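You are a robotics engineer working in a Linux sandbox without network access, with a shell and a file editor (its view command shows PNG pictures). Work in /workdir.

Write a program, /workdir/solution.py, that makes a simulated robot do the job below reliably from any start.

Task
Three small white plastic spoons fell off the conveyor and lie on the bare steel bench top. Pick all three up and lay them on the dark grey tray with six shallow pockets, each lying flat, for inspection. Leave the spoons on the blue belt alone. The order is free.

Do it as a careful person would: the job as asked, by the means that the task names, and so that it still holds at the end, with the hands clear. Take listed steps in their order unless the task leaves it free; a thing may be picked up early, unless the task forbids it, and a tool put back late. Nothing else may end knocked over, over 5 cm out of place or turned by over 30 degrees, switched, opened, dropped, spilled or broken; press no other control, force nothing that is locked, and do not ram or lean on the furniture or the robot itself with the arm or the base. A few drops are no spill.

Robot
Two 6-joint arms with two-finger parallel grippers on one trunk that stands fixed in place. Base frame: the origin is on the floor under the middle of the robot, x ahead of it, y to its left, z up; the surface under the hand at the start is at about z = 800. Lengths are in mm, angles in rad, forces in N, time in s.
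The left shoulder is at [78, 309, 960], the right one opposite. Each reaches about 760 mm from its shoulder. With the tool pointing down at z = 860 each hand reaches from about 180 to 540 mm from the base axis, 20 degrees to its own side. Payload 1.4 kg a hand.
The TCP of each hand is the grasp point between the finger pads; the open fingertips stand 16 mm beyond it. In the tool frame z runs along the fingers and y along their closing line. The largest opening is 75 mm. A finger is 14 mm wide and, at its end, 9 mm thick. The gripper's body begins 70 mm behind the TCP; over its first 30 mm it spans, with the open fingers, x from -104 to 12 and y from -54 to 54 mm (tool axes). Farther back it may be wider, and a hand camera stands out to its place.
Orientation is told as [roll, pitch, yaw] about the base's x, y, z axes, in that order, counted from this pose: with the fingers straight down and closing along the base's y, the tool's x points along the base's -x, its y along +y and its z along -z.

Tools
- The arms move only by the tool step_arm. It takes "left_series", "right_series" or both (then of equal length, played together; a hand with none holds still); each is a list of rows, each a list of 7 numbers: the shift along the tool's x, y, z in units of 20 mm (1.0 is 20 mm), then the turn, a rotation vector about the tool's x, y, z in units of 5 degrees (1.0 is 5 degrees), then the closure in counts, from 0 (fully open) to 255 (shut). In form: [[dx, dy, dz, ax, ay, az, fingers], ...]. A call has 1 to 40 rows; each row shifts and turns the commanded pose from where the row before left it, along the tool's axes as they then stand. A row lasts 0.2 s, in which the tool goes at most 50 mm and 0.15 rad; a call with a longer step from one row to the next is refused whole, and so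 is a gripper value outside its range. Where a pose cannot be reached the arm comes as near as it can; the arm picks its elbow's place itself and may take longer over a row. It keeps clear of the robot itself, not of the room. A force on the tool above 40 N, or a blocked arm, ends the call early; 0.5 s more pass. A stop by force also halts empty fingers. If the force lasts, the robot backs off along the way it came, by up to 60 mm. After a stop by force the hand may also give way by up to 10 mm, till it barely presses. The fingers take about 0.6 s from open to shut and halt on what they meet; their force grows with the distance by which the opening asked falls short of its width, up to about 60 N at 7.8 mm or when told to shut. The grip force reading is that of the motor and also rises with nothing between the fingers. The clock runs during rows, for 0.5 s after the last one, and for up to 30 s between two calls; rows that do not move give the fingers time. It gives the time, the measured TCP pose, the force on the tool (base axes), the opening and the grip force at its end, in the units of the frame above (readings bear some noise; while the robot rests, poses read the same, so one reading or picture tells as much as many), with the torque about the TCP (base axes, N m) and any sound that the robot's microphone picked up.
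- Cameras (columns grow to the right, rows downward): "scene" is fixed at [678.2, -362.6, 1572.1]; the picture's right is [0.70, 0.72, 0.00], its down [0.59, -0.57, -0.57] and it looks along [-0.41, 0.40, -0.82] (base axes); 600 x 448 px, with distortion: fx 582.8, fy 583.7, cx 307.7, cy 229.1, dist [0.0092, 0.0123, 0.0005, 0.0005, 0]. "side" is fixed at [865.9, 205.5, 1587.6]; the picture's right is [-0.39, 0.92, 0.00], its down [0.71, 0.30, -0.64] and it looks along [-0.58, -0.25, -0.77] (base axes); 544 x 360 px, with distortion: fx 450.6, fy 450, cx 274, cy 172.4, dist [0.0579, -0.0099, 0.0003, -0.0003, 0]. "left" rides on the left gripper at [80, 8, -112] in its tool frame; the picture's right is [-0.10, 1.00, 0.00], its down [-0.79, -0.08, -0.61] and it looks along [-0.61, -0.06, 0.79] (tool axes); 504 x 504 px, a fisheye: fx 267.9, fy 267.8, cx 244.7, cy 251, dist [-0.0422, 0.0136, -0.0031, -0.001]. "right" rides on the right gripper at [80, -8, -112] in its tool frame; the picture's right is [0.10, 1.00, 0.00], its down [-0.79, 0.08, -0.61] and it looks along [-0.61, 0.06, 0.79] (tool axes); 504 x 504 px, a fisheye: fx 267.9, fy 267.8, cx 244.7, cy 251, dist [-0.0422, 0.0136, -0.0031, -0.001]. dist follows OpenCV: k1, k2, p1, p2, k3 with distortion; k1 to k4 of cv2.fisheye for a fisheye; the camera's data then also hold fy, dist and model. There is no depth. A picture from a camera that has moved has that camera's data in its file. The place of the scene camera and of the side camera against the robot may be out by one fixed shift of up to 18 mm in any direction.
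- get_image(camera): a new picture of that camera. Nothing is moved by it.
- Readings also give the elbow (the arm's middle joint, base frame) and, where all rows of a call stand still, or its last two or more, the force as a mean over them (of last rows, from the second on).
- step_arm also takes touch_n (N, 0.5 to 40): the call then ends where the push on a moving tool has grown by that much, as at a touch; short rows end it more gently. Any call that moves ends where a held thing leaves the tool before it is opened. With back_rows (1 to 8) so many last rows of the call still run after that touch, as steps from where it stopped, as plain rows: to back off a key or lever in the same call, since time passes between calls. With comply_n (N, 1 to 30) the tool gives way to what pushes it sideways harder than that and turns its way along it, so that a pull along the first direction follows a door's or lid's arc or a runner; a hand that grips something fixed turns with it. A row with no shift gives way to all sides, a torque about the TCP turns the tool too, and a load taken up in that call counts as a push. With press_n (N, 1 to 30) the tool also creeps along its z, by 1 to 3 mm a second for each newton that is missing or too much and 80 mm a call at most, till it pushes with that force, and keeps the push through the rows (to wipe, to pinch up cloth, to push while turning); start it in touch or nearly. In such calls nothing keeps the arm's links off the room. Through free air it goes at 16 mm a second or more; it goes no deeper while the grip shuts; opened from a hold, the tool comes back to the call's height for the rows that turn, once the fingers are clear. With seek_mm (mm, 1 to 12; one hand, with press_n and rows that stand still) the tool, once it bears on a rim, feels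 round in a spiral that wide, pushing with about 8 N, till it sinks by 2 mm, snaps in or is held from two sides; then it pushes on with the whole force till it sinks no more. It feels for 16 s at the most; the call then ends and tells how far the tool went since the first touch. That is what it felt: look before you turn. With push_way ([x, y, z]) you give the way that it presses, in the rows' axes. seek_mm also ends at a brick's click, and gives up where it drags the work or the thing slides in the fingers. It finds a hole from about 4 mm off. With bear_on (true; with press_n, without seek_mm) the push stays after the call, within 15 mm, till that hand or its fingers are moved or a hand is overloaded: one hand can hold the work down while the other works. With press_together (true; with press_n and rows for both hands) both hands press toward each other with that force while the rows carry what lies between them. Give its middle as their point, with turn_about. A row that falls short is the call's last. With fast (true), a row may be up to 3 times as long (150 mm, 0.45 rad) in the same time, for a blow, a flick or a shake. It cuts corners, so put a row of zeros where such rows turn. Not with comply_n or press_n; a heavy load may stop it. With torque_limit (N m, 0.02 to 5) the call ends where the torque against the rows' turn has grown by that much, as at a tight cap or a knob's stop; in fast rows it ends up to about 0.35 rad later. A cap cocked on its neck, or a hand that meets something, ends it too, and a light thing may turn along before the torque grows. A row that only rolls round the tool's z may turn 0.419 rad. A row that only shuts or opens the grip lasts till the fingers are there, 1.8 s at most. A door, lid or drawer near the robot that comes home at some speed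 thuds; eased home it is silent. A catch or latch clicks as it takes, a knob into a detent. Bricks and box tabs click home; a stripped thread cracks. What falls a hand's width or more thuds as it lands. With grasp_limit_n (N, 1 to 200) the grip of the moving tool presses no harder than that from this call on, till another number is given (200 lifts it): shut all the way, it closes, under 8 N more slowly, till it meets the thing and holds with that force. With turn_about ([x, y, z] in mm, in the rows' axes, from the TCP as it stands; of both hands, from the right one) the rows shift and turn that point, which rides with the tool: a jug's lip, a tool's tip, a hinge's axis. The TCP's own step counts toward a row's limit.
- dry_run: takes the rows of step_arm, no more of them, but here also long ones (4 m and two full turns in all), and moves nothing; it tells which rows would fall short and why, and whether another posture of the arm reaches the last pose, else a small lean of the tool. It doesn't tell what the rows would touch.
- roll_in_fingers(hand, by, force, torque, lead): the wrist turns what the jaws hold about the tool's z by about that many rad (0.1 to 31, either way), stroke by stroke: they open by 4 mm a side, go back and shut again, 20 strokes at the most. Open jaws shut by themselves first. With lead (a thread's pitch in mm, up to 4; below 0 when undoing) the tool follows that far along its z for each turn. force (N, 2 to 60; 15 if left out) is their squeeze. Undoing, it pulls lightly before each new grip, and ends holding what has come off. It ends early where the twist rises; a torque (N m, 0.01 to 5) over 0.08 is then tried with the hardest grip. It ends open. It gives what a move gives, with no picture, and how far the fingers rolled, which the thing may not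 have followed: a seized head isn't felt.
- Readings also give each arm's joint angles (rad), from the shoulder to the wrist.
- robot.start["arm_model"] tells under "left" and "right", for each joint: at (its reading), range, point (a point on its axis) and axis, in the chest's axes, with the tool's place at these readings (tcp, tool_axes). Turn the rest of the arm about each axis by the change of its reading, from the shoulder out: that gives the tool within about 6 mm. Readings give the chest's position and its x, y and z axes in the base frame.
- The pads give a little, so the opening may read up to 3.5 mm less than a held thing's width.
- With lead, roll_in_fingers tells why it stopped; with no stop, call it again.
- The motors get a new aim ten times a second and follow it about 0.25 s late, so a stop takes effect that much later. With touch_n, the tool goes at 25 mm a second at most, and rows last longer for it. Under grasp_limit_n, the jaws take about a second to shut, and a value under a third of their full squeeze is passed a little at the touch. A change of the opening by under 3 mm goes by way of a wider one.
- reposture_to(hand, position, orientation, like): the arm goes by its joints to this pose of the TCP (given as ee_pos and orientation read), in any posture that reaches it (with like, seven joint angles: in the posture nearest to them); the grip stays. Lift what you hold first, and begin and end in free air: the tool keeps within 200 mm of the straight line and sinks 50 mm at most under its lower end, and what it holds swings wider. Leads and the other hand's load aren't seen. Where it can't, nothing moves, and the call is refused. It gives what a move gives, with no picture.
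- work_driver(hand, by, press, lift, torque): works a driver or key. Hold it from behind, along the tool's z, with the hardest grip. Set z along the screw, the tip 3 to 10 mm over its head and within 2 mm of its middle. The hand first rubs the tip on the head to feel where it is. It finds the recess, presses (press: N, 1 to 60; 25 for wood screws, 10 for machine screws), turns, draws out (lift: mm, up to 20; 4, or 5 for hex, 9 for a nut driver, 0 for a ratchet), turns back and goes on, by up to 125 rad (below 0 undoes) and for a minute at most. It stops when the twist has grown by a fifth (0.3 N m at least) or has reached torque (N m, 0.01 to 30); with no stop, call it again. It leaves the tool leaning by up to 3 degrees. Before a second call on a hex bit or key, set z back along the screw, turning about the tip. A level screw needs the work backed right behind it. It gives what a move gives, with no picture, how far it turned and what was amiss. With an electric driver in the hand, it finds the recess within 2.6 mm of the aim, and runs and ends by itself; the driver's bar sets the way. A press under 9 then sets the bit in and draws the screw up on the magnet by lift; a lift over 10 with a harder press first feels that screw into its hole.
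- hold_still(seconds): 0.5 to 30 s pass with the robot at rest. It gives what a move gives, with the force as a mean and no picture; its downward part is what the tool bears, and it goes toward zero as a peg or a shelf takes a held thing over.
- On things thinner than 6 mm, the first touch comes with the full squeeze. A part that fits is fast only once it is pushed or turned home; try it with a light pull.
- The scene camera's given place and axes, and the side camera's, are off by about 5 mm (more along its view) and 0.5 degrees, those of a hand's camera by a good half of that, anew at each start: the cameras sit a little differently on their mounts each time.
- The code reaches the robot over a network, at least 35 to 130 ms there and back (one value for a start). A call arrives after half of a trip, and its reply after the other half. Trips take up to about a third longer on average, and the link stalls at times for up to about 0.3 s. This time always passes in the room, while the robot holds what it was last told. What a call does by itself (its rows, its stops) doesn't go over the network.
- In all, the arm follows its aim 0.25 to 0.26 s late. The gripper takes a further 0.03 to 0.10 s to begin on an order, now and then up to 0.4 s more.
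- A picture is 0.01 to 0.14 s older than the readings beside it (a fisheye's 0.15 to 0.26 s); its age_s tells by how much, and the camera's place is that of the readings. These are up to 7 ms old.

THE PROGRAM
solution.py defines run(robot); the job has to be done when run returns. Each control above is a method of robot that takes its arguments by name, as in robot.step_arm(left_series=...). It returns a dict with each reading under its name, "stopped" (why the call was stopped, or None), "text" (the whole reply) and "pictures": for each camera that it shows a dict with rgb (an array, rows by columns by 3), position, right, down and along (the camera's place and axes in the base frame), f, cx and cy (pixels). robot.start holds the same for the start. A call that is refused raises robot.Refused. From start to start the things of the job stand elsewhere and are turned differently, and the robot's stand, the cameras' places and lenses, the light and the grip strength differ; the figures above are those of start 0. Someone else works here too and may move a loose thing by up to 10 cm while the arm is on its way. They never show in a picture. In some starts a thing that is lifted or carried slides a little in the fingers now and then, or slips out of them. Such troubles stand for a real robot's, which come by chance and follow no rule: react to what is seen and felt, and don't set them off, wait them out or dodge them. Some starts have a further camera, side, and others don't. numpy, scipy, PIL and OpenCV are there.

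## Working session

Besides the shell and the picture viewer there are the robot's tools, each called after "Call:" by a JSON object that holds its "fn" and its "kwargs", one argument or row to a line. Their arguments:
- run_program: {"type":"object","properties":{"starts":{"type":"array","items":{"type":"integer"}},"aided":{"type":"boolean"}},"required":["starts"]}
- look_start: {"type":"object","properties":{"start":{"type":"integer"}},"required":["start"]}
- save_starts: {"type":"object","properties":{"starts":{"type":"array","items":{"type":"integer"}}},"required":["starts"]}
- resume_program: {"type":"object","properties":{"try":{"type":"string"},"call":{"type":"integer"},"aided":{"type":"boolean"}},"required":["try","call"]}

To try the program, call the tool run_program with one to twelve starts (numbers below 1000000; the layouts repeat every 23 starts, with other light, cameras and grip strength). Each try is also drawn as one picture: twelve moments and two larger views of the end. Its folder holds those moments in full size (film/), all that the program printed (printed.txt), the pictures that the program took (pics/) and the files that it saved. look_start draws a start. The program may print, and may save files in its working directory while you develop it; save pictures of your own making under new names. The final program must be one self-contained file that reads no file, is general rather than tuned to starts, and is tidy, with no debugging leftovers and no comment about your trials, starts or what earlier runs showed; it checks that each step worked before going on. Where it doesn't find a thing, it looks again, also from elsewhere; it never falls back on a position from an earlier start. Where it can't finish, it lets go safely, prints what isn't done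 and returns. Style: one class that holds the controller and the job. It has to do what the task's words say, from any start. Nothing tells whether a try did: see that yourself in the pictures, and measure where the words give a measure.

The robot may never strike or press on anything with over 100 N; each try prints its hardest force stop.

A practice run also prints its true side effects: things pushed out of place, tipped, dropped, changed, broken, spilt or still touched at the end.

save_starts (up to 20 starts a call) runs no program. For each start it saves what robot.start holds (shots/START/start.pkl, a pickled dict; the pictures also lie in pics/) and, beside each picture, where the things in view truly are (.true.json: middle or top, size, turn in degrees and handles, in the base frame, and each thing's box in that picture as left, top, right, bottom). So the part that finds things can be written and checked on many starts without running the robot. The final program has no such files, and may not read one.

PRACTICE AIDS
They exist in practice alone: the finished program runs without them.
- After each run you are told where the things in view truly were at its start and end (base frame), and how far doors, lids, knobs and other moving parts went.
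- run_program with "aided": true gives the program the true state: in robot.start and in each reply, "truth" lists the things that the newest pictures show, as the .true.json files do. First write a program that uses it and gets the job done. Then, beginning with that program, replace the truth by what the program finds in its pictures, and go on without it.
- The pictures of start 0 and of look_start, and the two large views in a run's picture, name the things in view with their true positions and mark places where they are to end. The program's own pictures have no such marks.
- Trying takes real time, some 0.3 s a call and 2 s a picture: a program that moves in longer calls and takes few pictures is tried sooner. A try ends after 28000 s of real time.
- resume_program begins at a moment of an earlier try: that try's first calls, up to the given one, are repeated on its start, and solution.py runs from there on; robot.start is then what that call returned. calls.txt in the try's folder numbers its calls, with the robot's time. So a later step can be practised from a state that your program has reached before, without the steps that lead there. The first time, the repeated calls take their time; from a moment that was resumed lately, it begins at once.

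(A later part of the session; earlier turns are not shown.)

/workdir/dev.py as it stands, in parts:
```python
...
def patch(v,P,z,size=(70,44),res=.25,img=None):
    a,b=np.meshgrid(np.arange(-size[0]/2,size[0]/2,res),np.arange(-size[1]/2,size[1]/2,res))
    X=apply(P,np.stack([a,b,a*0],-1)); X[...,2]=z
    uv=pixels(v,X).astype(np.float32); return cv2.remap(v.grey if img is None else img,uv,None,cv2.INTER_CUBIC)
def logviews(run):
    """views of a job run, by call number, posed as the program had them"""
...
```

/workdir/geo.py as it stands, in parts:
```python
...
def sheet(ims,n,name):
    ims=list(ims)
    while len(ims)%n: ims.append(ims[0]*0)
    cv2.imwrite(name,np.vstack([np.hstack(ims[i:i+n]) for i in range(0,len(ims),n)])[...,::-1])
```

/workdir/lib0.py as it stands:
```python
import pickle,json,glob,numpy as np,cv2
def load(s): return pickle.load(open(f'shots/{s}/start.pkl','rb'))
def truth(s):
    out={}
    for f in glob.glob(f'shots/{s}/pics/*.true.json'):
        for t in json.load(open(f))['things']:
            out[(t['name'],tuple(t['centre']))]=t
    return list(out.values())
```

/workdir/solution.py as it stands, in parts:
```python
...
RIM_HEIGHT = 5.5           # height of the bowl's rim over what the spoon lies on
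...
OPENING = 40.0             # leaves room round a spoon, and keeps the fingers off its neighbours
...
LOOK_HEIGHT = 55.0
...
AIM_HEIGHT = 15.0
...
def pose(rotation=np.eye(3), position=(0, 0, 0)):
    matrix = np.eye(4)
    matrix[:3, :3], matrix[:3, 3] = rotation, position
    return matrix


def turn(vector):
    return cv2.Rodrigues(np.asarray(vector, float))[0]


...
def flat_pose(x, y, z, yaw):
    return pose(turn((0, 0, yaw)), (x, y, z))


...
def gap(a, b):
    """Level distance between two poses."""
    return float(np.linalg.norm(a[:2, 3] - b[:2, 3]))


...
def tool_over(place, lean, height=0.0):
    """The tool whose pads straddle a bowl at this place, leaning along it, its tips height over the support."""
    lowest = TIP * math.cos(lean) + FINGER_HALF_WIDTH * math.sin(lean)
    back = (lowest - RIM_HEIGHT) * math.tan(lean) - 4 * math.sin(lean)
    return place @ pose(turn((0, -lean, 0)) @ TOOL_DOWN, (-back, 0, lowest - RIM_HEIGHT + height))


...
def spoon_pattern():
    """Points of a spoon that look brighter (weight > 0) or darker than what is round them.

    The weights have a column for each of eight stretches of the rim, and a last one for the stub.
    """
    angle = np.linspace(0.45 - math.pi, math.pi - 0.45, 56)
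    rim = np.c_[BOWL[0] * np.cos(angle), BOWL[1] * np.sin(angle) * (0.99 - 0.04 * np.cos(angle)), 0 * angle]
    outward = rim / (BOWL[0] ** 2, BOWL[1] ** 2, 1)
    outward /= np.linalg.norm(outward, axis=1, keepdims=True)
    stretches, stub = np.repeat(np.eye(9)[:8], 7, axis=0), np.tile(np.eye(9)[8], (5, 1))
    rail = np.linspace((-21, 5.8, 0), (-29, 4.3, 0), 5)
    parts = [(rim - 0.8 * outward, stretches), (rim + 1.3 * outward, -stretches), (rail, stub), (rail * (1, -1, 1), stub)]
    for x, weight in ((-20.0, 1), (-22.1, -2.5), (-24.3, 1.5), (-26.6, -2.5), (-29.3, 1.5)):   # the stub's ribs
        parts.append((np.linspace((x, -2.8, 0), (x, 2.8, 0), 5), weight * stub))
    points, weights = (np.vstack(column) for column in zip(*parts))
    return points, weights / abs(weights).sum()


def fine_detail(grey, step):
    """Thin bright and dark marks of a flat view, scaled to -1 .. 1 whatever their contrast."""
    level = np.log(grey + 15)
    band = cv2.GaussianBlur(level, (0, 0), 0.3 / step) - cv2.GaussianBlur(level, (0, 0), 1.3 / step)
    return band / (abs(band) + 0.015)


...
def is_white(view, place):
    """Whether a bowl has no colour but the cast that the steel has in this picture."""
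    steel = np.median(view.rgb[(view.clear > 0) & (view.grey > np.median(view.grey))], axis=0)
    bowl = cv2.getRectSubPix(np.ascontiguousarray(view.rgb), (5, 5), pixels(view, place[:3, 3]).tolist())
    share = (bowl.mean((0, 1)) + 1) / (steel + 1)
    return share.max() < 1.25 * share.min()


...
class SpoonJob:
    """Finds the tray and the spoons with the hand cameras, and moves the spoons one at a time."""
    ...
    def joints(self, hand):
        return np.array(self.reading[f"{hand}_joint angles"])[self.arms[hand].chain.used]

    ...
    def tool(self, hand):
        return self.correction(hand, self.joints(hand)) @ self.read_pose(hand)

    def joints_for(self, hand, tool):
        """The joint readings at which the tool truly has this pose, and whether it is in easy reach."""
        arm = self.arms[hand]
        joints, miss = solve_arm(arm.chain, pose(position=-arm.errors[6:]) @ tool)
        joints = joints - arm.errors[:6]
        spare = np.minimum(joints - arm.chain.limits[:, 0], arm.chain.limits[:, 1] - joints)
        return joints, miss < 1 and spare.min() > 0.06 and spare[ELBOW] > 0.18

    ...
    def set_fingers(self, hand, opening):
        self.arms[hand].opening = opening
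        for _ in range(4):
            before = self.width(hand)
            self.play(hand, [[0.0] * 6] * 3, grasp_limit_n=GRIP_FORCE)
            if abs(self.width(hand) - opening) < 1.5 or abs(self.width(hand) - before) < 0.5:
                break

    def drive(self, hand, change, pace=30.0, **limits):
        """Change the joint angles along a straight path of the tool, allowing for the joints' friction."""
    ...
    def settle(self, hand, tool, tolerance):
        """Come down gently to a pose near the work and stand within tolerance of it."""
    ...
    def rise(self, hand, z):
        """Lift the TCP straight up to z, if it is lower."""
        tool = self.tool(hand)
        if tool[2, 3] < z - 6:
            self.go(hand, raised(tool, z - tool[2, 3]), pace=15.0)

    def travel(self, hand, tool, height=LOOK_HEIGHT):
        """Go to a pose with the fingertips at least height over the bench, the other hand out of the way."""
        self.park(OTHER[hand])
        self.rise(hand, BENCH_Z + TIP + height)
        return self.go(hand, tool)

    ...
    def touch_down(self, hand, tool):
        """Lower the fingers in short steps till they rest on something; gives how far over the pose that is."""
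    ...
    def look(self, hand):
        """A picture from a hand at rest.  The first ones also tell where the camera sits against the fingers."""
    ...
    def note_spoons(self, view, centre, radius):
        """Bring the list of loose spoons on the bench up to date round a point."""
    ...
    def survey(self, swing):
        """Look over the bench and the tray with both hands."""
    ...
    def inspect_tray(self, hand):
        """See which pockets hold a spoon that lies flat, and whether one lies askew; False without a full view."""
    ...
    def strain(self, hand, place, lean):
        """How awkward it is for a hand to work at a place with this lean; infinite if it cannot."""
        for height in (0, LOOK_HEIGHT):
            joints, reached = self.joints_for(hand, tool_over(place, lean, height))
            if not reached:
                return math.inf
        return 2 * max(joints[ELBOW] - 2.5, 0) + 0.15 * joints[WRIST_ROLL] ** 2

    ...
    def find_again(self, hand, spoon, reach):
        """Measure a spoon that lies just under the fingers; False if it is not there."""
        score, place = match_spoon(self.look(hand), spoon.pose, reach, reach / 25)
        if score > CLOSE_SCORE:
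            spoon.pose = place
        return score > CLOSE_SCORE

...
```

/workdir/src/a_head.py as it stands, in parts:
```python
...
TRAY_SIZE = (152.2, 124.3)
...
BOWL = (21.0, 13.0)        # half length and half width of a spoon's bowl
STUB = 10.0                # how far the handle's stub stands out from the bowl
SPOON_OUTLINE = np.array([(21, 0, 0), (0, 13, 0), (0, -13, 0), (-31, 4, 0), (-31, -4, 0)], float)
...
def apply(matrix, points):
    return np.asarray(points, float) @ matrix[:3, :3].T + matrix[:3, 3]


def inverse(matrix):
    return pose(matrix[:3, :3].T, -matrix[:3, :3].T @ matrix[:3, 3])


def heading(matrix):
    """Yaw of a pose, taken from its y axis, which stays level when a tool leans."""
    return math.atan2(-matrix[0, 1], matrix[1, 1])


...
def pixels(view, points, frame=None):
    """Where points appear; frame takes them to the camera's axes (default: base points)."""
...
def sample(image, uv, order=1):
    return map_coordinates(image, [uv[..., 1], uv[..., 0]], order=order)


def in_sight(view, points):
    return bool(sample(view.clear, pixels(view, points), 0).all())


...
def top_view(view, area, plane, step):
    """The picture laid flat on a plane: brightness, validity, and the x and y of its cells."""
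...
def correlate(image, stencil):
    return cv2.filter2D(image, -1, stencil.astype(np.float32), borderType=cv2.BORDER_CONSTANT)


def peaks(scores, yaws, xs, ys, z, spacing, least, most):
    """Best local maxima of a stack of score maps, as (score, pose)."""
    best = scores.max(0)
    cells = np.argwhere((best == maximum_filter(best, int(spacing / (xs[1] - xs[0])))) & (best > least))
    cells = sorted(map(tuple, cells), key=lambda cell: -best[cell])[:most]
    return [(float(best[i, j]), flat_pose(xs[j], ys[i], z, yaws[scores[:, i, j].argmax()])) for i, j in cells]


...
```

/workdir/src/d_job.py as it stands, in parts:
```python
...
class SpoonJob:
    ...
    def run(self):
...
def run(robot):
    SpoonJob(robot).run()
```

View /workdir/v/a.png

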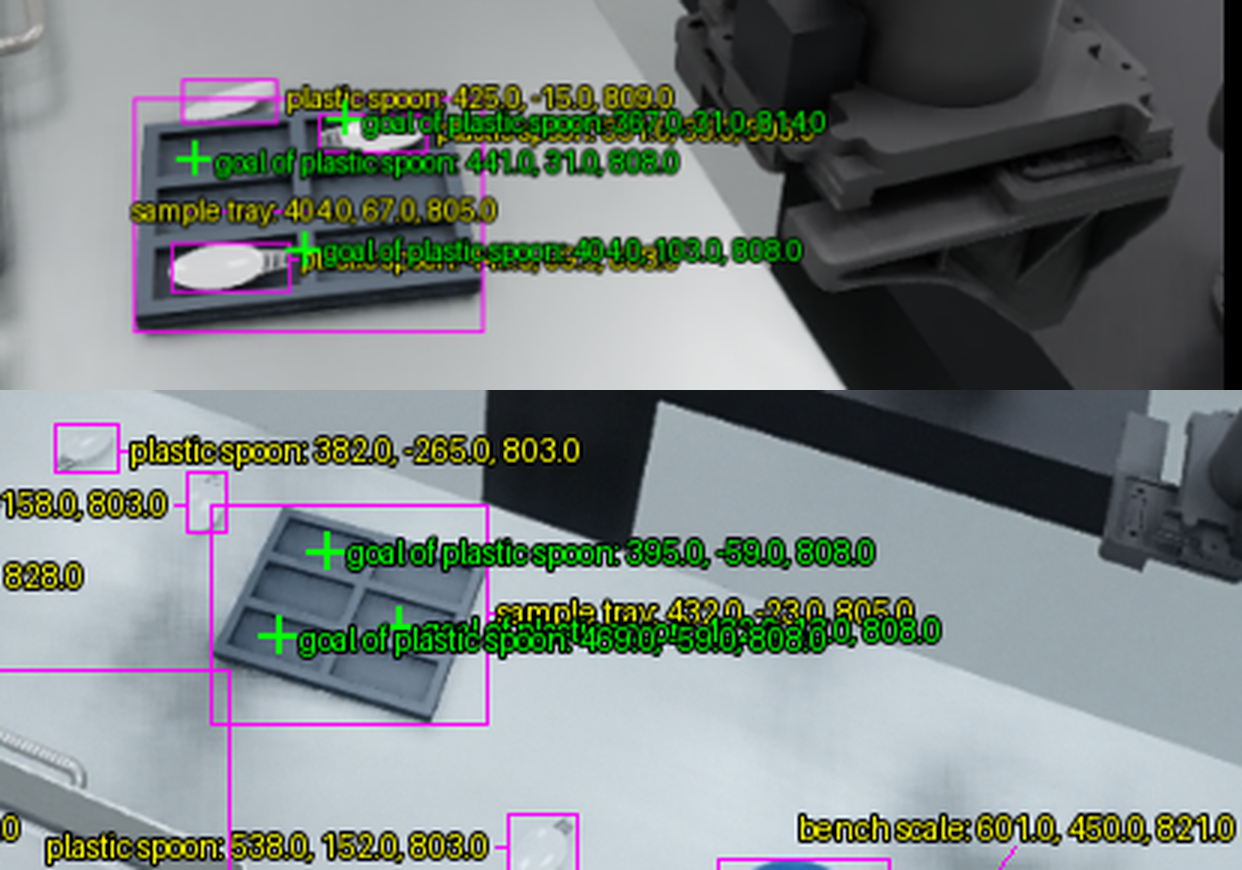

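```bash
cd /workdir && cat > harness_slide.py <<'E'


# ======== practice harness: slide spoons with the shut fingertips
def _true_spoons(j):
    out = {}
    for cam in ('scene', 'left', 'right'):
        for x in j.robot.get_image(camera=cam).get('truth', []):
            if x['name'] == 'plastic spoon' and x['centre'][2] < 830 and x['centre'][0] < 610: out[tuple(x['centre'])] = (x['centre'], x['yaw'], x['tilt'])
    return list(out.values())
def _work(j):
    j.survey(0.0); j.checked = j.inspect_tray('right')
    spoon = min((s for s in j.loose if s.score > 0.55), key=lambda s: math.dist(s.pose[:2, 3], (330, -220)))
    hand = 'right'
    for k, (lean, press, dx, dy, dyaw) in enumerate(((0, 3, 0, -30, 0), (0, 1.5, 30, 0, 0), (0, 3, 0, 30, 0.5), (0, 0, -30, 0, -0.5), (0.44, 3, 0, -30, 0), (0.44, 3, 30, 0, 0), (0.44, 3, -30, 0, 0.5), (0.44, 0, 0, 30, 0))):
        off = min((flat_pose(0, 0, 0, t) for t in (0, math.pi)), key=lambda o: j.strain(hand, spoon.pose @ o, lean))
        aim = lambda h: tool_over(spoon.pose @ off, lean, h)
        j.set_fingers(hand, OPENING)
        j.travel(hand, aim(LOOK_HEIGHT)); j.note_spoons(j.look(hand), spoon.pose[:2, 3], 50)
        spoon = min(j.loose, key=lambda s: gap(s.pose, spoon.pose))
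        j.settle(hand, aim(AIM_HEIGHT + 5), 1.5); j.find_again(hand, spoon, 9)
        near = lambda: min(_true_spoons(j), key=lambda x: math.dist(x[0][:2], spoon.pose[:2, 3]))
        a = near()
        j.set_fingers(hand, 0)
        h = j.touch_down(hand, aim(RIM_HEIGHT))
        t0 = j.tool(hand)
        goal = pose(turn((0, 0, dyaw)) @ t0[:3, :3], t0[:3, 3] + (dx, dy, -3 * (press == 0)))
        kw = dict(press_n=press) if press else {}
        j.drive(hand, j.joints_for(hand, goal)[0] - j.joints(hand), pace=4.0, **kw)
        t1 = j.tool(hand); F = j.reading[hand + '_ft_force']
        j.rise(hand, 880); j.set_fingers(hand, OPENING)
        spoon.pose = pose(position=(dx, dy, 0)) @ spoon.pose @ flat_pose(0, 0, 0, dyaw)
        b = near()
        print('SLIDE', (lean, press, dx, dy, dyaw), 'touch %.1f' % h, 'tool moved', (t1 - t0)[:3, 3].round(1), 'F', F, 'spoon moved', np.subtract(b[0], a[0]), 'yaw', b[1] - a[1], 'tilt', b[2])
SpoonJob.work = _work
SpoonJob.holding = lambda j, h: False
E
cat src/[a-d]_*.py src/z_dev.py harness_slide.py > solution.py; python -c "import ast;ast.parse(open('solution.py').read())"
```

```text
(no output)
```

Call:
{"fn": "run_program", "kwargs": {
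  "starts": [19,14],
  "aided": true
}}

```text
start 19: the program ran to its end; ended at 260 s after 256 calls; force stops 0; side effects: none; picture: runs/013_start19/film.png
truly, at the start (base frame, mm): plastic spoon middle [425.0, 184.0, 803.0], turned -87.0 degrees; sample tray middle [405.0, 70.0, 805.0], turned -7.0 degrees; plastic spoon middle [348.0, -238.0, 803.0], turned -129.0 degrees; plastic spoon middle [408.0, -53.0, 803.0], turned 88.0 degrees; tare key middle [485.0, 507.0, 836.0], slid to -0.0 (shut 0.0, open 2.0); sample cup middle [498.0, 400.0, 828.0], turned -90.0 degrees; bench scale middle [553.0, 550.0, 821.0], turned -90.0 degrees; tub lid middle [623.0, 405.0, 856.0], turned -90.0 degrees; batch card middle [503.0, 725.0, 801.0], turned -86.0 degrees; catch tray middle [654.0, -71.0, 825.0], turned -90.0 degrees; scrap cup middle [575.0, -385.0, 828.0], turned -90.0 degrees; batch tub middle [623.0, 405.0, 829.0], turned -90.0 degrees
truly, at the end (base frame, mm): plastic spoon middle [425.0, 184.0, 803.0], turned -87.0 degrees; sample tray middle [405.0, 70.0, 805.0], turned -7.0 degrees; plastic spoon middle [395.0, -238.0, 803.0], turned -132.0 degrees; plastic spoon middle [408.0, -53.0, 803.0], turned 88.0 degrees; sample cup middle [498.0, 400.0, 828.0], turned -90.0 degrees; tare key middle [485.0, 507.0, 836.0], slid to -0.0 (shut 0.0, open 2.0); scrap cup middle [575.0, -385.0, 828.0], turned -90.0 degrees; start button middle [572.0, -505.0, 874.0], slid to -0.0 (shut 0.0, open 4.0); tub lid middle [623.0, 405.0, 856.0], turned -90.0 degrees; bench scale middle [553.0, 550.0, 821.0], turned -90.0 degrees; stop button middle [572.0, -575.0, 874.0], slid to -0.0 (shut 0.0, open 4.0); batch tub middle [623.0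, 405.0, 829.0], turned -90.0 degrees; speed dial middle [645.0, -505.0, 883.0], turned to 0.0 degrees (shut 0.0, open 120.0)
truly, parts that move: tare key slides from 0 (shut) to 2 (open) mm: -0 at the start, -0 to -0 on the way, -0 at the end; start button slides from 0 (shut) to 4 (open) mm: -0 at the start, -0 to -0 on the way, -0 at the end; stop button slides from 0 (shut) to 4 (open) mm: -0 at the start, -0 to -0 on the way, -0 at the end; speed dial turns from 0 (shut) to 120 (open) degrees: 0 at the start, 0 to 0 on the way, 0 at the end; measuring wheel turns from 0 (shut) to 360 (open) degrees: -0 at the start, -0 to -0 on the way, -0 at the end; encoder arm turns from 0 (shut) to 100 (open) degrees: -0 at the start, -0 to -0 on the way, -0 at the end; direction switch turns from 0 (shut) to 60 (open) degrees: 0 at the start, 0 to 0 on the way, 0 at the end
Not done: only 0 of 3 spoons were seen lying flat in pockets of the tray.

start 14: the program ran to its end; ended at 279 s after 256 calls; force stops 0; side effects: none; picture: runs/013_start14/film.png
truly, at the start (base frame, mm): plastic spoon middle [341.0, 210.0, 803.0], turned -131.0 degrees; sample tray middle [381.0, -8.0, 805.0], turned -33.0 degrees; plastic spoon middle [528.0, -102.0, 803.0], turned 105.0 degrees; plastic spoon middle [387.0, -236.0, 803.0], turned 12.0 degrees; tare key middle [554.0, 457.0, 836.0], slid to -0.0 (shut 0.0, open 2.0); sample cup middle [567.0, 350.0, 828.0], turned -90.0 degrees; scrap cup middle [625.0, -435.0, 828.0], turned -90.0 degrees; catch tray middle [704.0, -121.0, 825.0], turned -90.0 degrees; bench scale middle [622.0, 500.0, 821.0], turned -90.0 degrees; batch card middle [572.0, 675.0, 801.0], turned -86.0 degrees; start button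 middle [622.0, -555.0, 874.0], slid to -0.0 (shut 0.0, open 4.0)
truly, at the end (base frame, mm): plastic spoon middle [341.0, 210.0, 803.0], turned -131.0 degrees; sample tray middle [381.0, -8.0, 805.0], turned -33.0 degrees; plastic spoon middle [528.0, -102.0, 803.0], turned 105.0 degrees; plastic spoon middle [389.0, -234.0, 803.0], turned 25.0 degrees; sample cup middle [567.0, 350.0, 828.0], turned -90.0 degrees; tare key middle [554.0, 457.0, 836.0], slid to -0.0 (shut 0.0, open 2.0); scrap cup middle [625.0, -435.0, 828.0], turned -90.0 degrees; bench scale middle [622.0, 500.0, 821.0], turned -90.0 degrees; start button middle [622.0, -555.0, 874.0], slid to -0.0 (shut 0.0, open 4.0)
truly, parts that move: tare key slides from 0 (shut) to 2 (open) mm: -0 at the start, -0 to -0 on the way, -0 at the end; start button slides from 0 (shut) to 4 (open) mm: -0 at the start, -0 to -0 on the way, -0 at the end; encoder arm turns from 0 (shut) to 100 (open) degrees: -0 at the start, -0 to -0 on the way, -0 at the end; measuring wheel turns from 0 (shut) to 360 (open) degrees: -0 at the start, -0 to -0 on the way, -0 at the end; speed dial turns from 0 (shut) to 120 (open) degrees: 0 at the start, 0 to 0 on the way, 0 at the end; stop button slides from 0 (shut) to 4 (open) mm: -0 at the start, -0 to -0 on the way, -0 at the end
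Not done: only 0 of 3 spoons were seen lying flat in pockets of the tray.
```

```bash
cd /workdir && grep -h -E "SLIDE|STOP|SOUND" runs/013_*/trace.txt | cut -c1-200
```

```text
SLIDE (0, 3, 0, -30, 0) touch -0.0 tool moved [  2.6 -18.7  -0.2] F [3.7, 3.3, 5.5] spoon moved [  2. -18.   0.] yaw 0.0 tilt 0
SLIDE (0, 1.5, 30, 0, 0) touch 0.7 tool moved [23.7  0.7 -0.9] F [-8.8, -1.4, 3.3] spoon moved [15.  1.  0.] yaw 0.0 tilt 0
SLIDE (0, 3, 0, 30, 0.5) touch 0.5 tool moved [ 1.3 21.1 -1. ] F [-0.1, -2.2, 6.3] spoon moved [ 2. 17.  0.] yaw 21.0 tilt 0
SLIDE (0, 0, -30, 0, -0.5) touch 0.4 tool moved [-25.    0.4   0.3] F [5.3, 0.9, 1.1] spoon moved [-22.   2.   0.] yaw -19.0 tilt 0
SLIDE (0.44, 3, 0, -30, 0) touch 0.2 tool moved [  3.6 -28.6  -3.3] F [-2.2, 0.8, 2.3] spoon moved [ 4. -3.  0.] yaw -1.0 tilt 0
SLIDE (0.44, 3, 30, 0, 0) touch 0.4 tool moved [33.9  2.2 -6.4] F [-3.6, 0.8, 0.9] spoon moved [6. 0. 0.] yaw 5.0 tilt 0
SLIDE (0.44, 3, -30, 0, 0.5) touch 0.6 tool moved [-8.   3.5 -1.4] F [3.0, 0.9, 1.1] spoon moved [-9. -1.  0.] yaw 3.0 tilt 0
SLIDE (0.44, 0, 0, 30, 0) touch 0.1 tool moved [-4.5 28.8 -4.7] F [-1.8, -1.4, 1.3] spoon moved [4. 4. 0.] yaw 4.0 tilt 0
SLIDE (0, 3, 0, -30, 0) touch 0.5 tool moved [  2.4 -17.4  -0.2] F [1.6, 3.5, 7.1] spoon moved [  3. -15.   0.] yaw 0.0 tilt 0
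SLIDE (0, 1.5, 30, 0, 0) touch 0.5 tool moved [21.3 -0.5 -0.3] F [-4.5, 0.0, 2.6] spoon moved [20.  0.  0.] yaw 1.0 tilt 0
SLIDE (0, 3, 0, 30, 0.5) touch 0.8 tool moved [ 3.8 20.3 -0.5] F [3.6, -1.9, 4.1] spoon moved [ 3. 20.  0.] yaw 23.0 tilt 0
SLIDE (0, 0, -30, 0, -0.5) touch 0.5 tool moved [-17.2  -0.7   0.4] F [5.5, 1.6, 1.3] spoon moved [-14.  -1.   0.] yaw -27.0 tilt 0
SLIDE (0.44, 3, 0, -30, 0) touch 1.1 tool moved [  8.2 -24.5  -3.3] F [2.3, 1.0, -0.5] spoon moved [ 1. -7.  0.] yaw 0.0 tilt 0
SLIDE (0.44, 3, 30, 0, 0) touch 1.0 tool moved [34.4  3.2 -1.3] F [-4.3, 1.0, 3.3] spoon moved [32.  4.  0.] yaw 0.0 tilt 0
SLIDE (0.44, 3, -30, 0, 0.5) touch 0.7 tool moved [-18.9   3.7  -4.4] F [-1.2, 1.0, 1.1] spoon moved [ 1. -1.  0.] yaw 0.0 tilt 0
SLIDE (0.44, 0, 0, 30, 0) touch 1.0 tool moved [ 1.1 30.8 -1. ] F [-0.7, -1.0, 1.4] spoon moved [1. 0. 0.] yaw 0.0 tilt 0
```

```bash
cd /workdir && cp -r src src_v2 && cat mkset.py t26.py | head -60; cat > mkset2.py <<'E'
exec(open('dev.py').read())
# views with the true spoons, shifted into the program's frame through the tray
out=[]
for r in sorted(glob.glob('runs/011_*'))+['runs/010_start2']:
    V=logviews(r); tr=None
    for k,v in V.items():
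        for x in v.truth or []:
            if x['name']=='sample tray': tr=x
        if v.tray0 is None or tr is None or k<41: continue
        off=v.tray0[:2,3]-tr['centre'][:2]
        sp=[dict(P=flat_pose(*(x['centre'][:2]+off),x['centre'][2]+2.5,math.radians(x['yaw']))@flat_pose(5,0,0,0),tilt=x['tilt'],z=x['centre'][2]) for x in v.truth or [] if x['name']=='plastic spoon' and 790<x['centre'][2]<900 and x['centre'][0]<600]
        v.spoons=sp; v.truth=None; v.read=None
        out.append(v)
pickle.dump(out,open('set11.pkl','wb')); print(len(out))
E
python mkset2.py
```

```text
# flat patches round true bench spoons from logged views
exec(open('dev.py').read())
S=[]
for run in sorted(glob.glob('runs/'+sys.argv[1])):
    V=logviews(run); G=None; last=[]
    for k,v in V.items():
        tr=[t for t in v.truth or [] if t['name']=='sample tray']
        if tr and v.tray0 is not None and k>40 and np.linalg.norm(v.pose[:3,3]-v.tray0[:3,3])<260:
            f=fit_tray(v,v.tray0)
            if f:
                P=v.pose@f.frame; y=math.radians(tr[0]['yaw']); G=flat_pose(*P[:2,3],0,y+wrap(heading(P)-y,math.pi))@inverse(flat_pose(*tr[0]['centre'][:2],0,y))
        if G is None or v.read[v.hand+'_grip_width']<30: continue
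        for t in v.truth or []:
            if t['name']=='plastic spoon' and t['centre'][2]<805:
                P=G@flat_pose(*t['centre'][:2],805.5,math.radians(t['yaw']))@flat_pose(5,0,0,0)
                d=np.linalg.norm(P[:3,3]-v.pose[:3,3])
                if d<340 and in_sight(v,apply(P,SPOON_OUTLINE*.6)):
                    if any(r==run and np.linalg.norm(c-v.pose[:3,3])<6 and gap(Q,P)<5 for r,c,Q in last): continue
                    last.append((run,v.pose[:3,3],P)); S.append(dict(run=run,k=k,view=v,pose=P,d=d))
print(len(S)); pickle.dump(S,open(sys.argv[2],'wb'))
exec(open('dev.py').read())
S=pickle.load(open('set8.pkl','rb'))
GLARE=-1
for s in S: s['sc0'],s['Q0']=match_spoon(s['view'],s['pose'],9,.25)
GLARE=0.7
for s in S: s['sc'],s['Q']=match_spoon(s['view'],s['pose'],9,.25)
for lo,hi in((0,175),(175,230),(230,340)):
    T=[s for s in S if lo<s['d']<hi]
    print(lo,len(T),np.percentile([s['sc'] for s in T],(0,5,10,25,50,75)).round(2),'yaw err',[np.degrees(np.percentile([abs(heading(inverse(s['pose'])@s[q])) for s in T],(50,90,100))).round(1) for q in('Q0','Q')])
ims=[]
for s in sorted(S,key=lambda s:-gap(s['Q'],s['Q0']))[:24]:
    p=patch(s['view'],s['Q'],805.5,(72,44),.3); p=np.clip((p-np.median(p))*2.5+150,0,255).astype(np.uint8); p=cv2.cvtColor(p,cv2.COLOR_GRAY2RGB)
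    for a in np.arange(0,6.28,.3):
        cv2.circle(p,(int((36+21*math.cos(a))/.3),int((22+13*math.sin(a))/.3)),1,(255,0,0),-1)
        x,y,_=apply(inverse(s['Q'])@s['Q0'],(21*math.cos(a),13*math.sin(a),0)); cv2.circle(p,(int((36+x)/.3),int((22+y)/.3)),1,(0,255,0),-1)
    cv2.putText(p,'%s %d d%.0f %.2f'%(s['run'][14:],s['k'],s['d'],s['sc']),(2,12),0,.45,(0,0,255)); ims.append(p)
sheet(ims,6,'v/a.png')
304
```

```bash
cd /workdir && cat > src/c_spoon.py <<'E'


# ---------------------------------------------------------------- spoons
# A spoon's pose has its origin over the middle of the bowl, level with its top, and its x axis away from the stub.

def spoon_pattern(upside_down):
    """Points of a spoon that look brighter (weight > 0) or darker than what is round them.

    The weights have a column for each of eight stretches of the rim, and a last one for the ribbed stub or,
    on the underside, the keel.
    """
    angle = np.linspace(0.45 - math.pi, math.pi - 0.45, 56)
    rim = np.c_[BOWL[0] * np.cos(angle), BOWL[1] * np.sin(angle) * (0.99 - 0.04 * np.cos(angle)), 0 * angle]
    outward = rim / (BOWL[0] ** 2, BOWL[1] ** 2, 1)
    outward /= np.linalg.norm(outward, axis=1, keepdims=True)
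    rim[:, 2] = -5.0 * upside_down
    stretches, last = np.repeat(np.eye(9)[:8], 7, axis=0), np.tile(np.eye(9)[8], (5, 1))
    if upside_down:
        lines = [((x0, side * (y0 + off)), (x1, side * (y1 + off)), weight)
                 for x0, y0, x1, y1 in ((-29.5, 3.4, -18, 4.5), (-15, 4.6, -5, 3.9), (-3, 3.8, 7, 3.2))
                 for off, weight in ((-0.9, 1.5), (0.9, -1.5)) for side in (-1, 1)]
        lines += [((x, -2.4), (x, 2.4), weight) for x, weight in ((-31.9, -1), (-30.1, 1))]
    else:
        lines = [((-21, 5.8 * side), (-29, 4.3 * side), 1) for side in (-1, 1)]
        lines += [((x, -2.8), (x, 2.8), weight)
                  for x, weight in ((-20.0, 1), (-22.1, -2.5), (-24.3, 1.5), (-26.6, -2.5), (-29.3, 1.5))]
    parts = [(rim - 0.8 * outward, stretches), (rim + 1.3 * outward, -stretches)]
    parts += [(np.linspace((*start, 0), (*end, 0), 5), weight * last) for start, end, weight in lines]
    points, weights = (np.vstack(column) for column in zip(*parts))
    return points, weights / abs(weights).sum()


def fine_detail(grey, step):
    """Thin bright and dark marks of a flat view, scaled to -1 .. 1 whatever their contrast."""
    level = np.log(grey + 15)
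    band = cv2.GaussianBlur(level, (0, 0), 0.3 / step) - cv2.GaussianBlur(level, (0, 0), 1.3 / step)
    return band / (abs(band) + 0.015)


def match_side(view, guess, upside_down, reach, swing):
    """The best fit of one side's pattern near a guessed pose and in its plane, as (score, pose)."""
    step, half = 0.4, reach + 42
    detail = fine_detail(top_view(view, [(-half, half)] * 2, guess, step)[0], step)
    points, weights = spoon_pattern(upside_down)
    eye = (inverse(guess) @ view.pose)[:3, 3]
    parallax = points[:, 2:] * eye[:2] / eye[2]
    best = np.zeros(3)
    for span, count in (((reach, reach, swing), 2 * round(reach) + 1), ((0.8, 0.8, 0.06), 7), ((0.2, 0.2, 0.02), 5)):
        xs, ys, yaws = (middle + np.linspace(-size, size, count) for middle, size in zip(best, span))
        shifts = np.stack(np.meshgrid(xs, ys), -1).reshape(-1, 1, 2)
        places = np.array([apply(flat_pose(half, half, 0, yaw), points)[:, :2] - parallax + shifts for yaw in yaws])
        parts = sample(detail, places / step) @ weights
        rim = parts[..., :-1]      # where the steel glares, it is brighter than the bowl
        scores = np.maximum(rim, -0.7 * rim).sum(-1) + parts[..., -1]
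        k, i = np.unravel_index(scores.argmax(), scores.shape)
        best = np.r_[shifts[i, 0], yaws[k]]
    return float(scores.max()), guess @ flat_pose(best[0], best[1], 0, best[2])


def match_spoon(view, guess, reach=2.0, swing=0.15):
    """The best fit of a spoon, either side up, near a guessed pose, as (score, pose)."""
    return max((match_side(view, guess, side, reach, swing) for side in (False, True)), key=lambda fit: fit[0])


def is_white(view, place):
    """Whether a bowl has no colour but the cast that the steel has in this picture."""
    steel = np.median(view.rgb[(view.clear > 0) & (view.grey > np.median(view.grey))], axis=0)
    bowl = cv2.getRectSubPix(np.ascontiguousarray(view.rgb), (5, 5), pixels(view, place[:3, 3]).tolist())
    share = (bowl.mean((0, 1)) + 1) / (steel + 1)
    return share.max() < 1.25 * share.min()


def find_spoons(view, area, z):
    """Pale things with a spoon's pattern whose top lies at height z, as (score, pose), best first."""
    step, radius = 0.9, 32
    area = [(low - radius, high + radius) for low, high in area]
    grey, clear, xs, ys = top_view(view, area, flat_pose(0, 0, z, 0), step)
    detail = fine_detail(grey, step) * clear
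    steel = np.percentile(view.grey[view.clear > 0], 70)
    pale = np.clip(5 * grey / steel - 2.3, 0, 1) * clear
    flaws = cv2.blur(1 - pale + 0.5 * abs(detail), (round(15 / step),) * 2)
    yaws, middle, found = np.arange(-math.pi, math.pi, math.pi / 27), round(radius / step) + 1, []
    for upside_down in (False, True):
        points, weights = spoon_pattern(upside_down)
        scores = []
        for yaw in yaws:
            stencil = np.zeros((2 * middle + 1,) * 2)
            cells = np.round(apply(flat_pose(0, 0, 0, yaw), points) / step).astype(int) + middle
            np.add.at(stencil, (cells[:, 1], cells[:, 0]), weights.sum(1))
            scores.append(correlate(detail, stencil) - 0.4 * flaws)
        for _, place in peaks(np.array(scores), yaws, xs, ys, z, 40, 0.1, 7):
            score, place = match_side(view, place, upside_down, 2 + 2 * upside_down, 0.15)
            cell = (place[None, :2, 3] - (xs[0], ys[0])) / step
            if is_white(view, place):
                found.append((score - 0.5 * max(sample(flaws, cell)[0] - 0.2, 0), place, upside_down))
    found.sort(key=lambda spoon: -spoon[0])
    stubs = [place @ flat_pose(-BOWL[0] - STUB / 2, 0, 0, 0) for _, place, _ in found]
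    return [spoon for i, spoon in enumerate(found) if all(
        gap(stubs[j], stubs[i]) > STUB and gap(found[j][1], spoon[1]) > BOWL[1] for j in range(i))]
E
cat > t35.py <<'E'
exec(open('dev.py').read())
from multiprocessing import Pool
S=pickle.load(open('set11.pkl','rb'))
def job(i):
    v=S[i]; c=apply(v.pose,(0,0,0)); t=v.tooltrue[:2,3]
    area=[(max(lo,a-170),min(hi,a+170)) for (lo,hi),a in zip(((150,620),(-460,460)),t)]
    t0=time.process_time(); F=find_spoons(v,area,805.5); return F,area,time.process_time()-t0
if __name__=='__main__':
    cv2.setNumThreads(1)
    with Pool(2) as p: R=p.map(job,range(len(S)))
    pickle.dump(R,open('r35.pkl','wb')); print('cpu',np.mean([r[2] for r in R]))
E
cat > t36.py <<'E'
exec(open('dev.py').read())
S=pickle.load(open('set11.pkl','rb')); R=pickle.load(open('r35.pkl','rb'))
hit={0:[],1:[]}; false=[]
for v,(F,area,_) in zip(S,R):
    used=set()
    for s in v.spoons:
        d=np.linalg.norm(s['P'][:3,3]-v.pose[:3,3])
        m=[i for i,f in enumerate(F) if gap(f[1],s['P'])<(14 if s['z']<805 else 30)]; used|=set(m)
        if s['z']>810 or d>290 or not in_sight(v,apply(s['P'],SPOON_OUTLINE)) or not all(lo<a<hi for (lo,hi),a in zip(area,s['P'][:2,3])): continue
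        if m: f=F[m[0]]; hit[int(s['tilt']>90)].append((f[0],f[2],math.degrees(abs(heading(inverse(s['P'])@f[1]))),gap(f[1],s['P']),d,v.run[-7:],v.n))
        else: hit[int(s['tilt']>90)].append((0,-1,0,0,d,v.run[-7:],v.n))
    for i,f in enumerate(F):
        if i not in used and f[0]>0.3 and not (abs((inverse(v.tray0)@f[1])[:2,3])<np.array(TRAY_SIZE)/2).all(): false.append((round(f[0],2),f[2],f[1][:2,3].round(),v.run[-7:],v.n,v,f[1]))
for k in hit:
    H=hit[k]; print('inverted' if k else 'upright',len(H),np.percentile([h[0] for h in H],(0,5,10,25,50,75)).round(2),'wrong side',sum(h[1]!=k for h in H),'yaw>15',sum(h[2]>15 for h in H))
    for h in sorted(H)[:10]+[h for h in H if h[1]!=k or h[2]>15][:12]: print('   %.2f side %d yaw %.0f gap %.1f d %.0f %s %d'%h)
false.sort(key=lambda f:-f[0]); print('false',len(false),sum(f[1] for f in false))
ims=[]
for f in false[:24]:
    p=patch(f[5],f[6],805.5,(90,60),.35,f[5].rgb); cv2.putText(p,'%.2f %d %s %s %d'%f[:5],(2,12),0,.4,(255,0,0)); ims.append(p)
sheet(ims,6,'v/a.png')
E
time python t35.py && python t36.py
```

```text
cpu 2.933040955960527
upright 265 [0.48 0.52 0.56 0.61 0.7  0.77] wrong side 0 yaw>15 23
   0.48 side 0 yaw 4 gap 13.9 d 221 start13 68
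   0.48 side 0 yaw 1 gap 3.0 d 196 start19 99
   0.48 side 0 yaw 4 gap 9.5 d 247 start13 63
   0.49 side 0 yaw 0 gap 2.8 d 272 start22 154
   0.49 side 0 yaw 0 gap 3.7 d 175 start19 104
   0.50 side 0 yaw 1 gap 1.3 d 238 start15 86
   0.50 side 0 yaw 2 gap 3.1 d 196 start15 50
   0.50 side 0 yaw 1 gap 3.1 d 201 start19 99
   0.50 side 0 yaw 163 gap 6.0 d 253 _start2 204
   0.51 side 0 yaw 163 gap 8.5 d 263 _start2 207
   0.61 side 0 yaw 172 gap 1.5 d 132 _start2 106
   0.55 side 0 yaw 170 gap 1.0 d 263 _start2 113
   0.57 side 0 yaw 170 gap 10.1 d 235 _start2 120
   0.61 side 0 yaw 170 gap 9.4 d 209 _start2 124
   0.56 side 0 yaw 168 gap 13.0 d 202 _start2 132
   0.60 side 0 yaw 169 gap 7.2 d 171 _start2 138
   0.57 side 0 yaw 169 gap 6.9 d 156 _start2 147
   0.61 side 0 yaw 172 gap 5.6 d 242 _start2 152
   0.59 side 0 yaw 172 gap 5.3 d 229 _start2 152
   0.59 side 0 yaw 170 gap 7.0 d 260 _start2 175
   0.66 side 0 yaw 170 gap 6.4 d 237 _start2 182
   0.57 side 0 yaw 171 gap 4.1 d 240 _start2 186
inverted 55 [0.   0.   0.   0.26 0.38 0.45] wrong side 25 yaw>15 6
   0.00 side -1 yaw 0 gap 0.0 d 144 start22 220
   0.00 side -1 yaw 0 gap 0.0 d 183 start22 260
   0.00 side -1 yaw 0 gap 0.0 d 205 start22 256
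   0.00 side -1 yaw 0 gap 0.0 d 225 start22 151
   0.00 side -1 yaw 0 gap 0.0 d 238 start22 264
   0.00 side -1 yaw 0 gap 0.0 d 239 start22 238
   0.00 side -1 yaw 0 gap 0.0 d 240 _start2 235
   0.00 side -1 yaw 0 gap 0.0 d 267 start22 145
   0.00 side -1 yaw 0 gap 0.0 d 282 start18 74
   0.21 side 1 yaw 177 gap 9.7 d 258 _start2 186
   0.00 side -1 yaw 0 gap 0.0 d 282 start18 74
   0.34 side 0 yaw 4 gap 5.7 d 281 start18 163
   0.38 side 0 yaw 4 gap 7.8 d 263 start18 168
   0.00 side -1 yaw 0 gap 0.0 d 267 start22 145
   0.00 side -1 yaw 0 gap 0.0 d 225 start22 151
   0.00 side -1 yaw 0 gap 0.0 d 144 start22 220
   0.00 side -1 yaw 0 gap 0.0 d 239 start22 238
   0.00 side -1 yaw 0 gap 0.0 d 205 start22 256
   0.00 side -1 yaw 0 gap 0.0 d 183 start22 260
   0.00 side -1 yaw 0 gap 0.0 d 238 start22 264
   0.35 side 0 yaw 2 gap 4.4 d 216 start22 269
   0.32 side 0 yaw 1 gap 9.0 d 169 _start2 106
false 64 9
real	7m35.954s
user	14m28.583s
sys	0m25.224s
```

View /workdir/v/a.png

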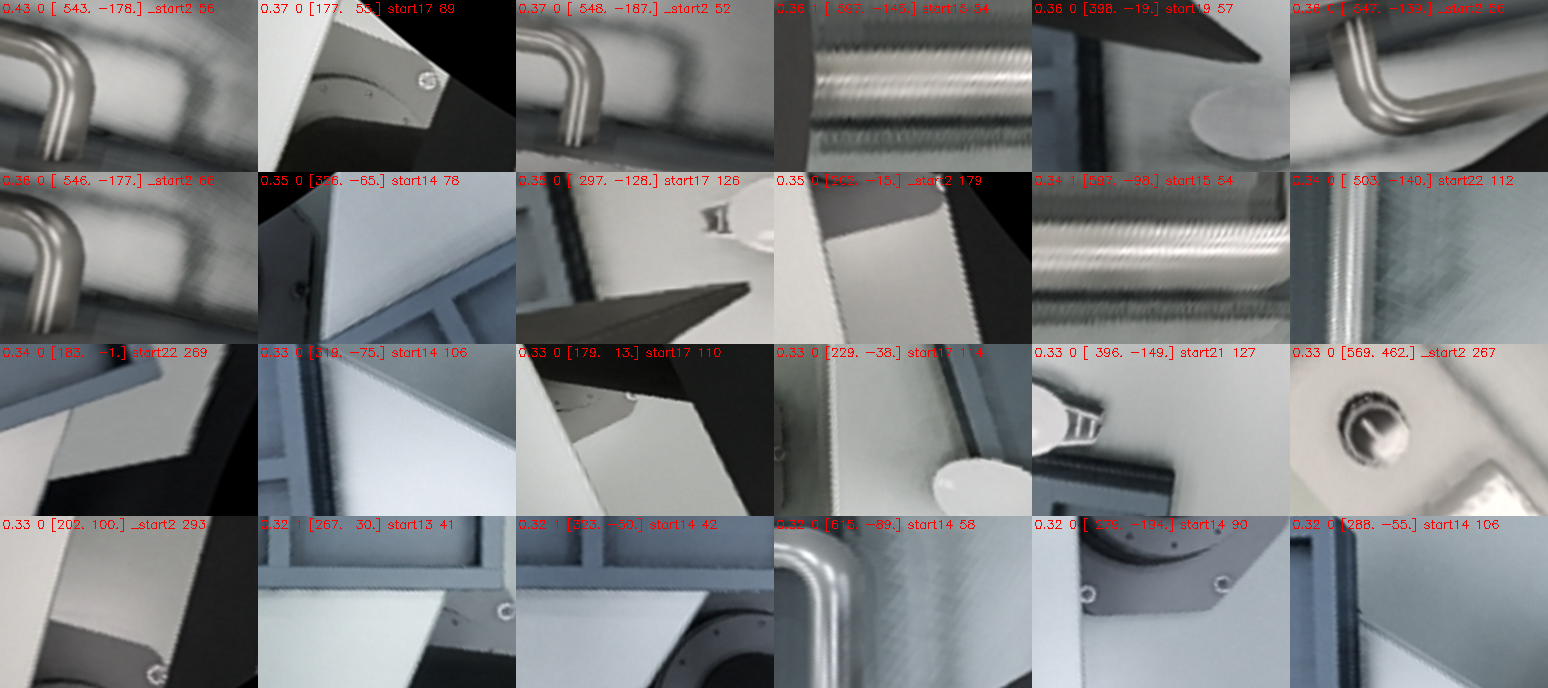

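```bash
cd /workdir && cat > t37.py <<'E'
exec(open('dev.py').read())
S=pickle.load(open('set11.pkl','rb')); I=[]
for v in S:
    for s in v.spoons:
        d=np.linalg.norm(s['P'][:3,3]-v.pose[:3,3])
        if s['tilt']>175 and d<290 and in_sight(v,apply(s['P'],SPOON_OUTLINE*.8)): I.append((v,s['P'],d))
pickle.dump(I,open('inv.pkl','wb'))
ims=[];A=[];B=[];sc=[]
pts,w=spoon_pattern(True)
for v,P,d in I:
    s,Q=match_side(v,P,True,9,.15); sc.append(s)
    A.append(fine_detail(patch(v,Q,805.5,(80,44),.2),.2)); B.append(fine_detail(patch(v,Q,800.5,(80,44),.2),.2))
    p=patch(v,Q,805.5,(80,44),.25); p=cv2.cvtColor(np.clip((p-np.median(p))*2.5+130,0,255).astype(np.uint8),cv2.COLOR_GRAY2RGB)
    eye=(inverse(Q)@v.pose)[:3,3]; q=pts[:,:2]-pts[:,2:]*eye[:2]/eye[2]
    for a,b in zip(q,w.sum(1)):
        if b>0: p[int((a[1]+22)/.25),int((a[0]+40)/.25)]=(255,0,0)
    cv2.putText(p,'%s %d d%.0f %.2f up %.2f'%(v.run[-2:],v.n,d,s,match_side(v,P,False,9,.15)[0]),(2,12),0,.45,(0,0,255)); ims.append(p)
print(np.percentile(sc,(0,10,25,50,75)).round(2))
sheet(ims[:42],6,'v/a.png')
m=np.vstack([np.mean(A,0),np.mean(B,0)]); m=cv2.cvtColor(cv2.resize(np.clip(m*160+128,0,255).astype(np.uint8),None,fx=2,fy=2),cv2.COLOR_GRAY2RGB)
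for k in (0,440):
    for x in range(0,800,50): m[k+220-2:k+220+2,x]=(0,0,255)
    for y in range(20,440,50): m[k+y,398:402]=(0,0,255)
cv2.imwrite('v/b.png',m)
E
python t37.py
```

```text
[0.27 0.3  0.35 0.42 0.48]<string>:465: RuntimeWarning: invalid value encountered in log
/workdir/t37.py:20: RuntimeWarning: invalid value encountered in cast
  m=np.vstack([np.mean(A,0),np.mean(B,0)]); m=cv2.cvtColor(cv2.resize(np.clip(m*160+128,0,255).astype(np.uint8),None,fx=2,fy=2),cv2.COLOR_GRAY2RGB)
```

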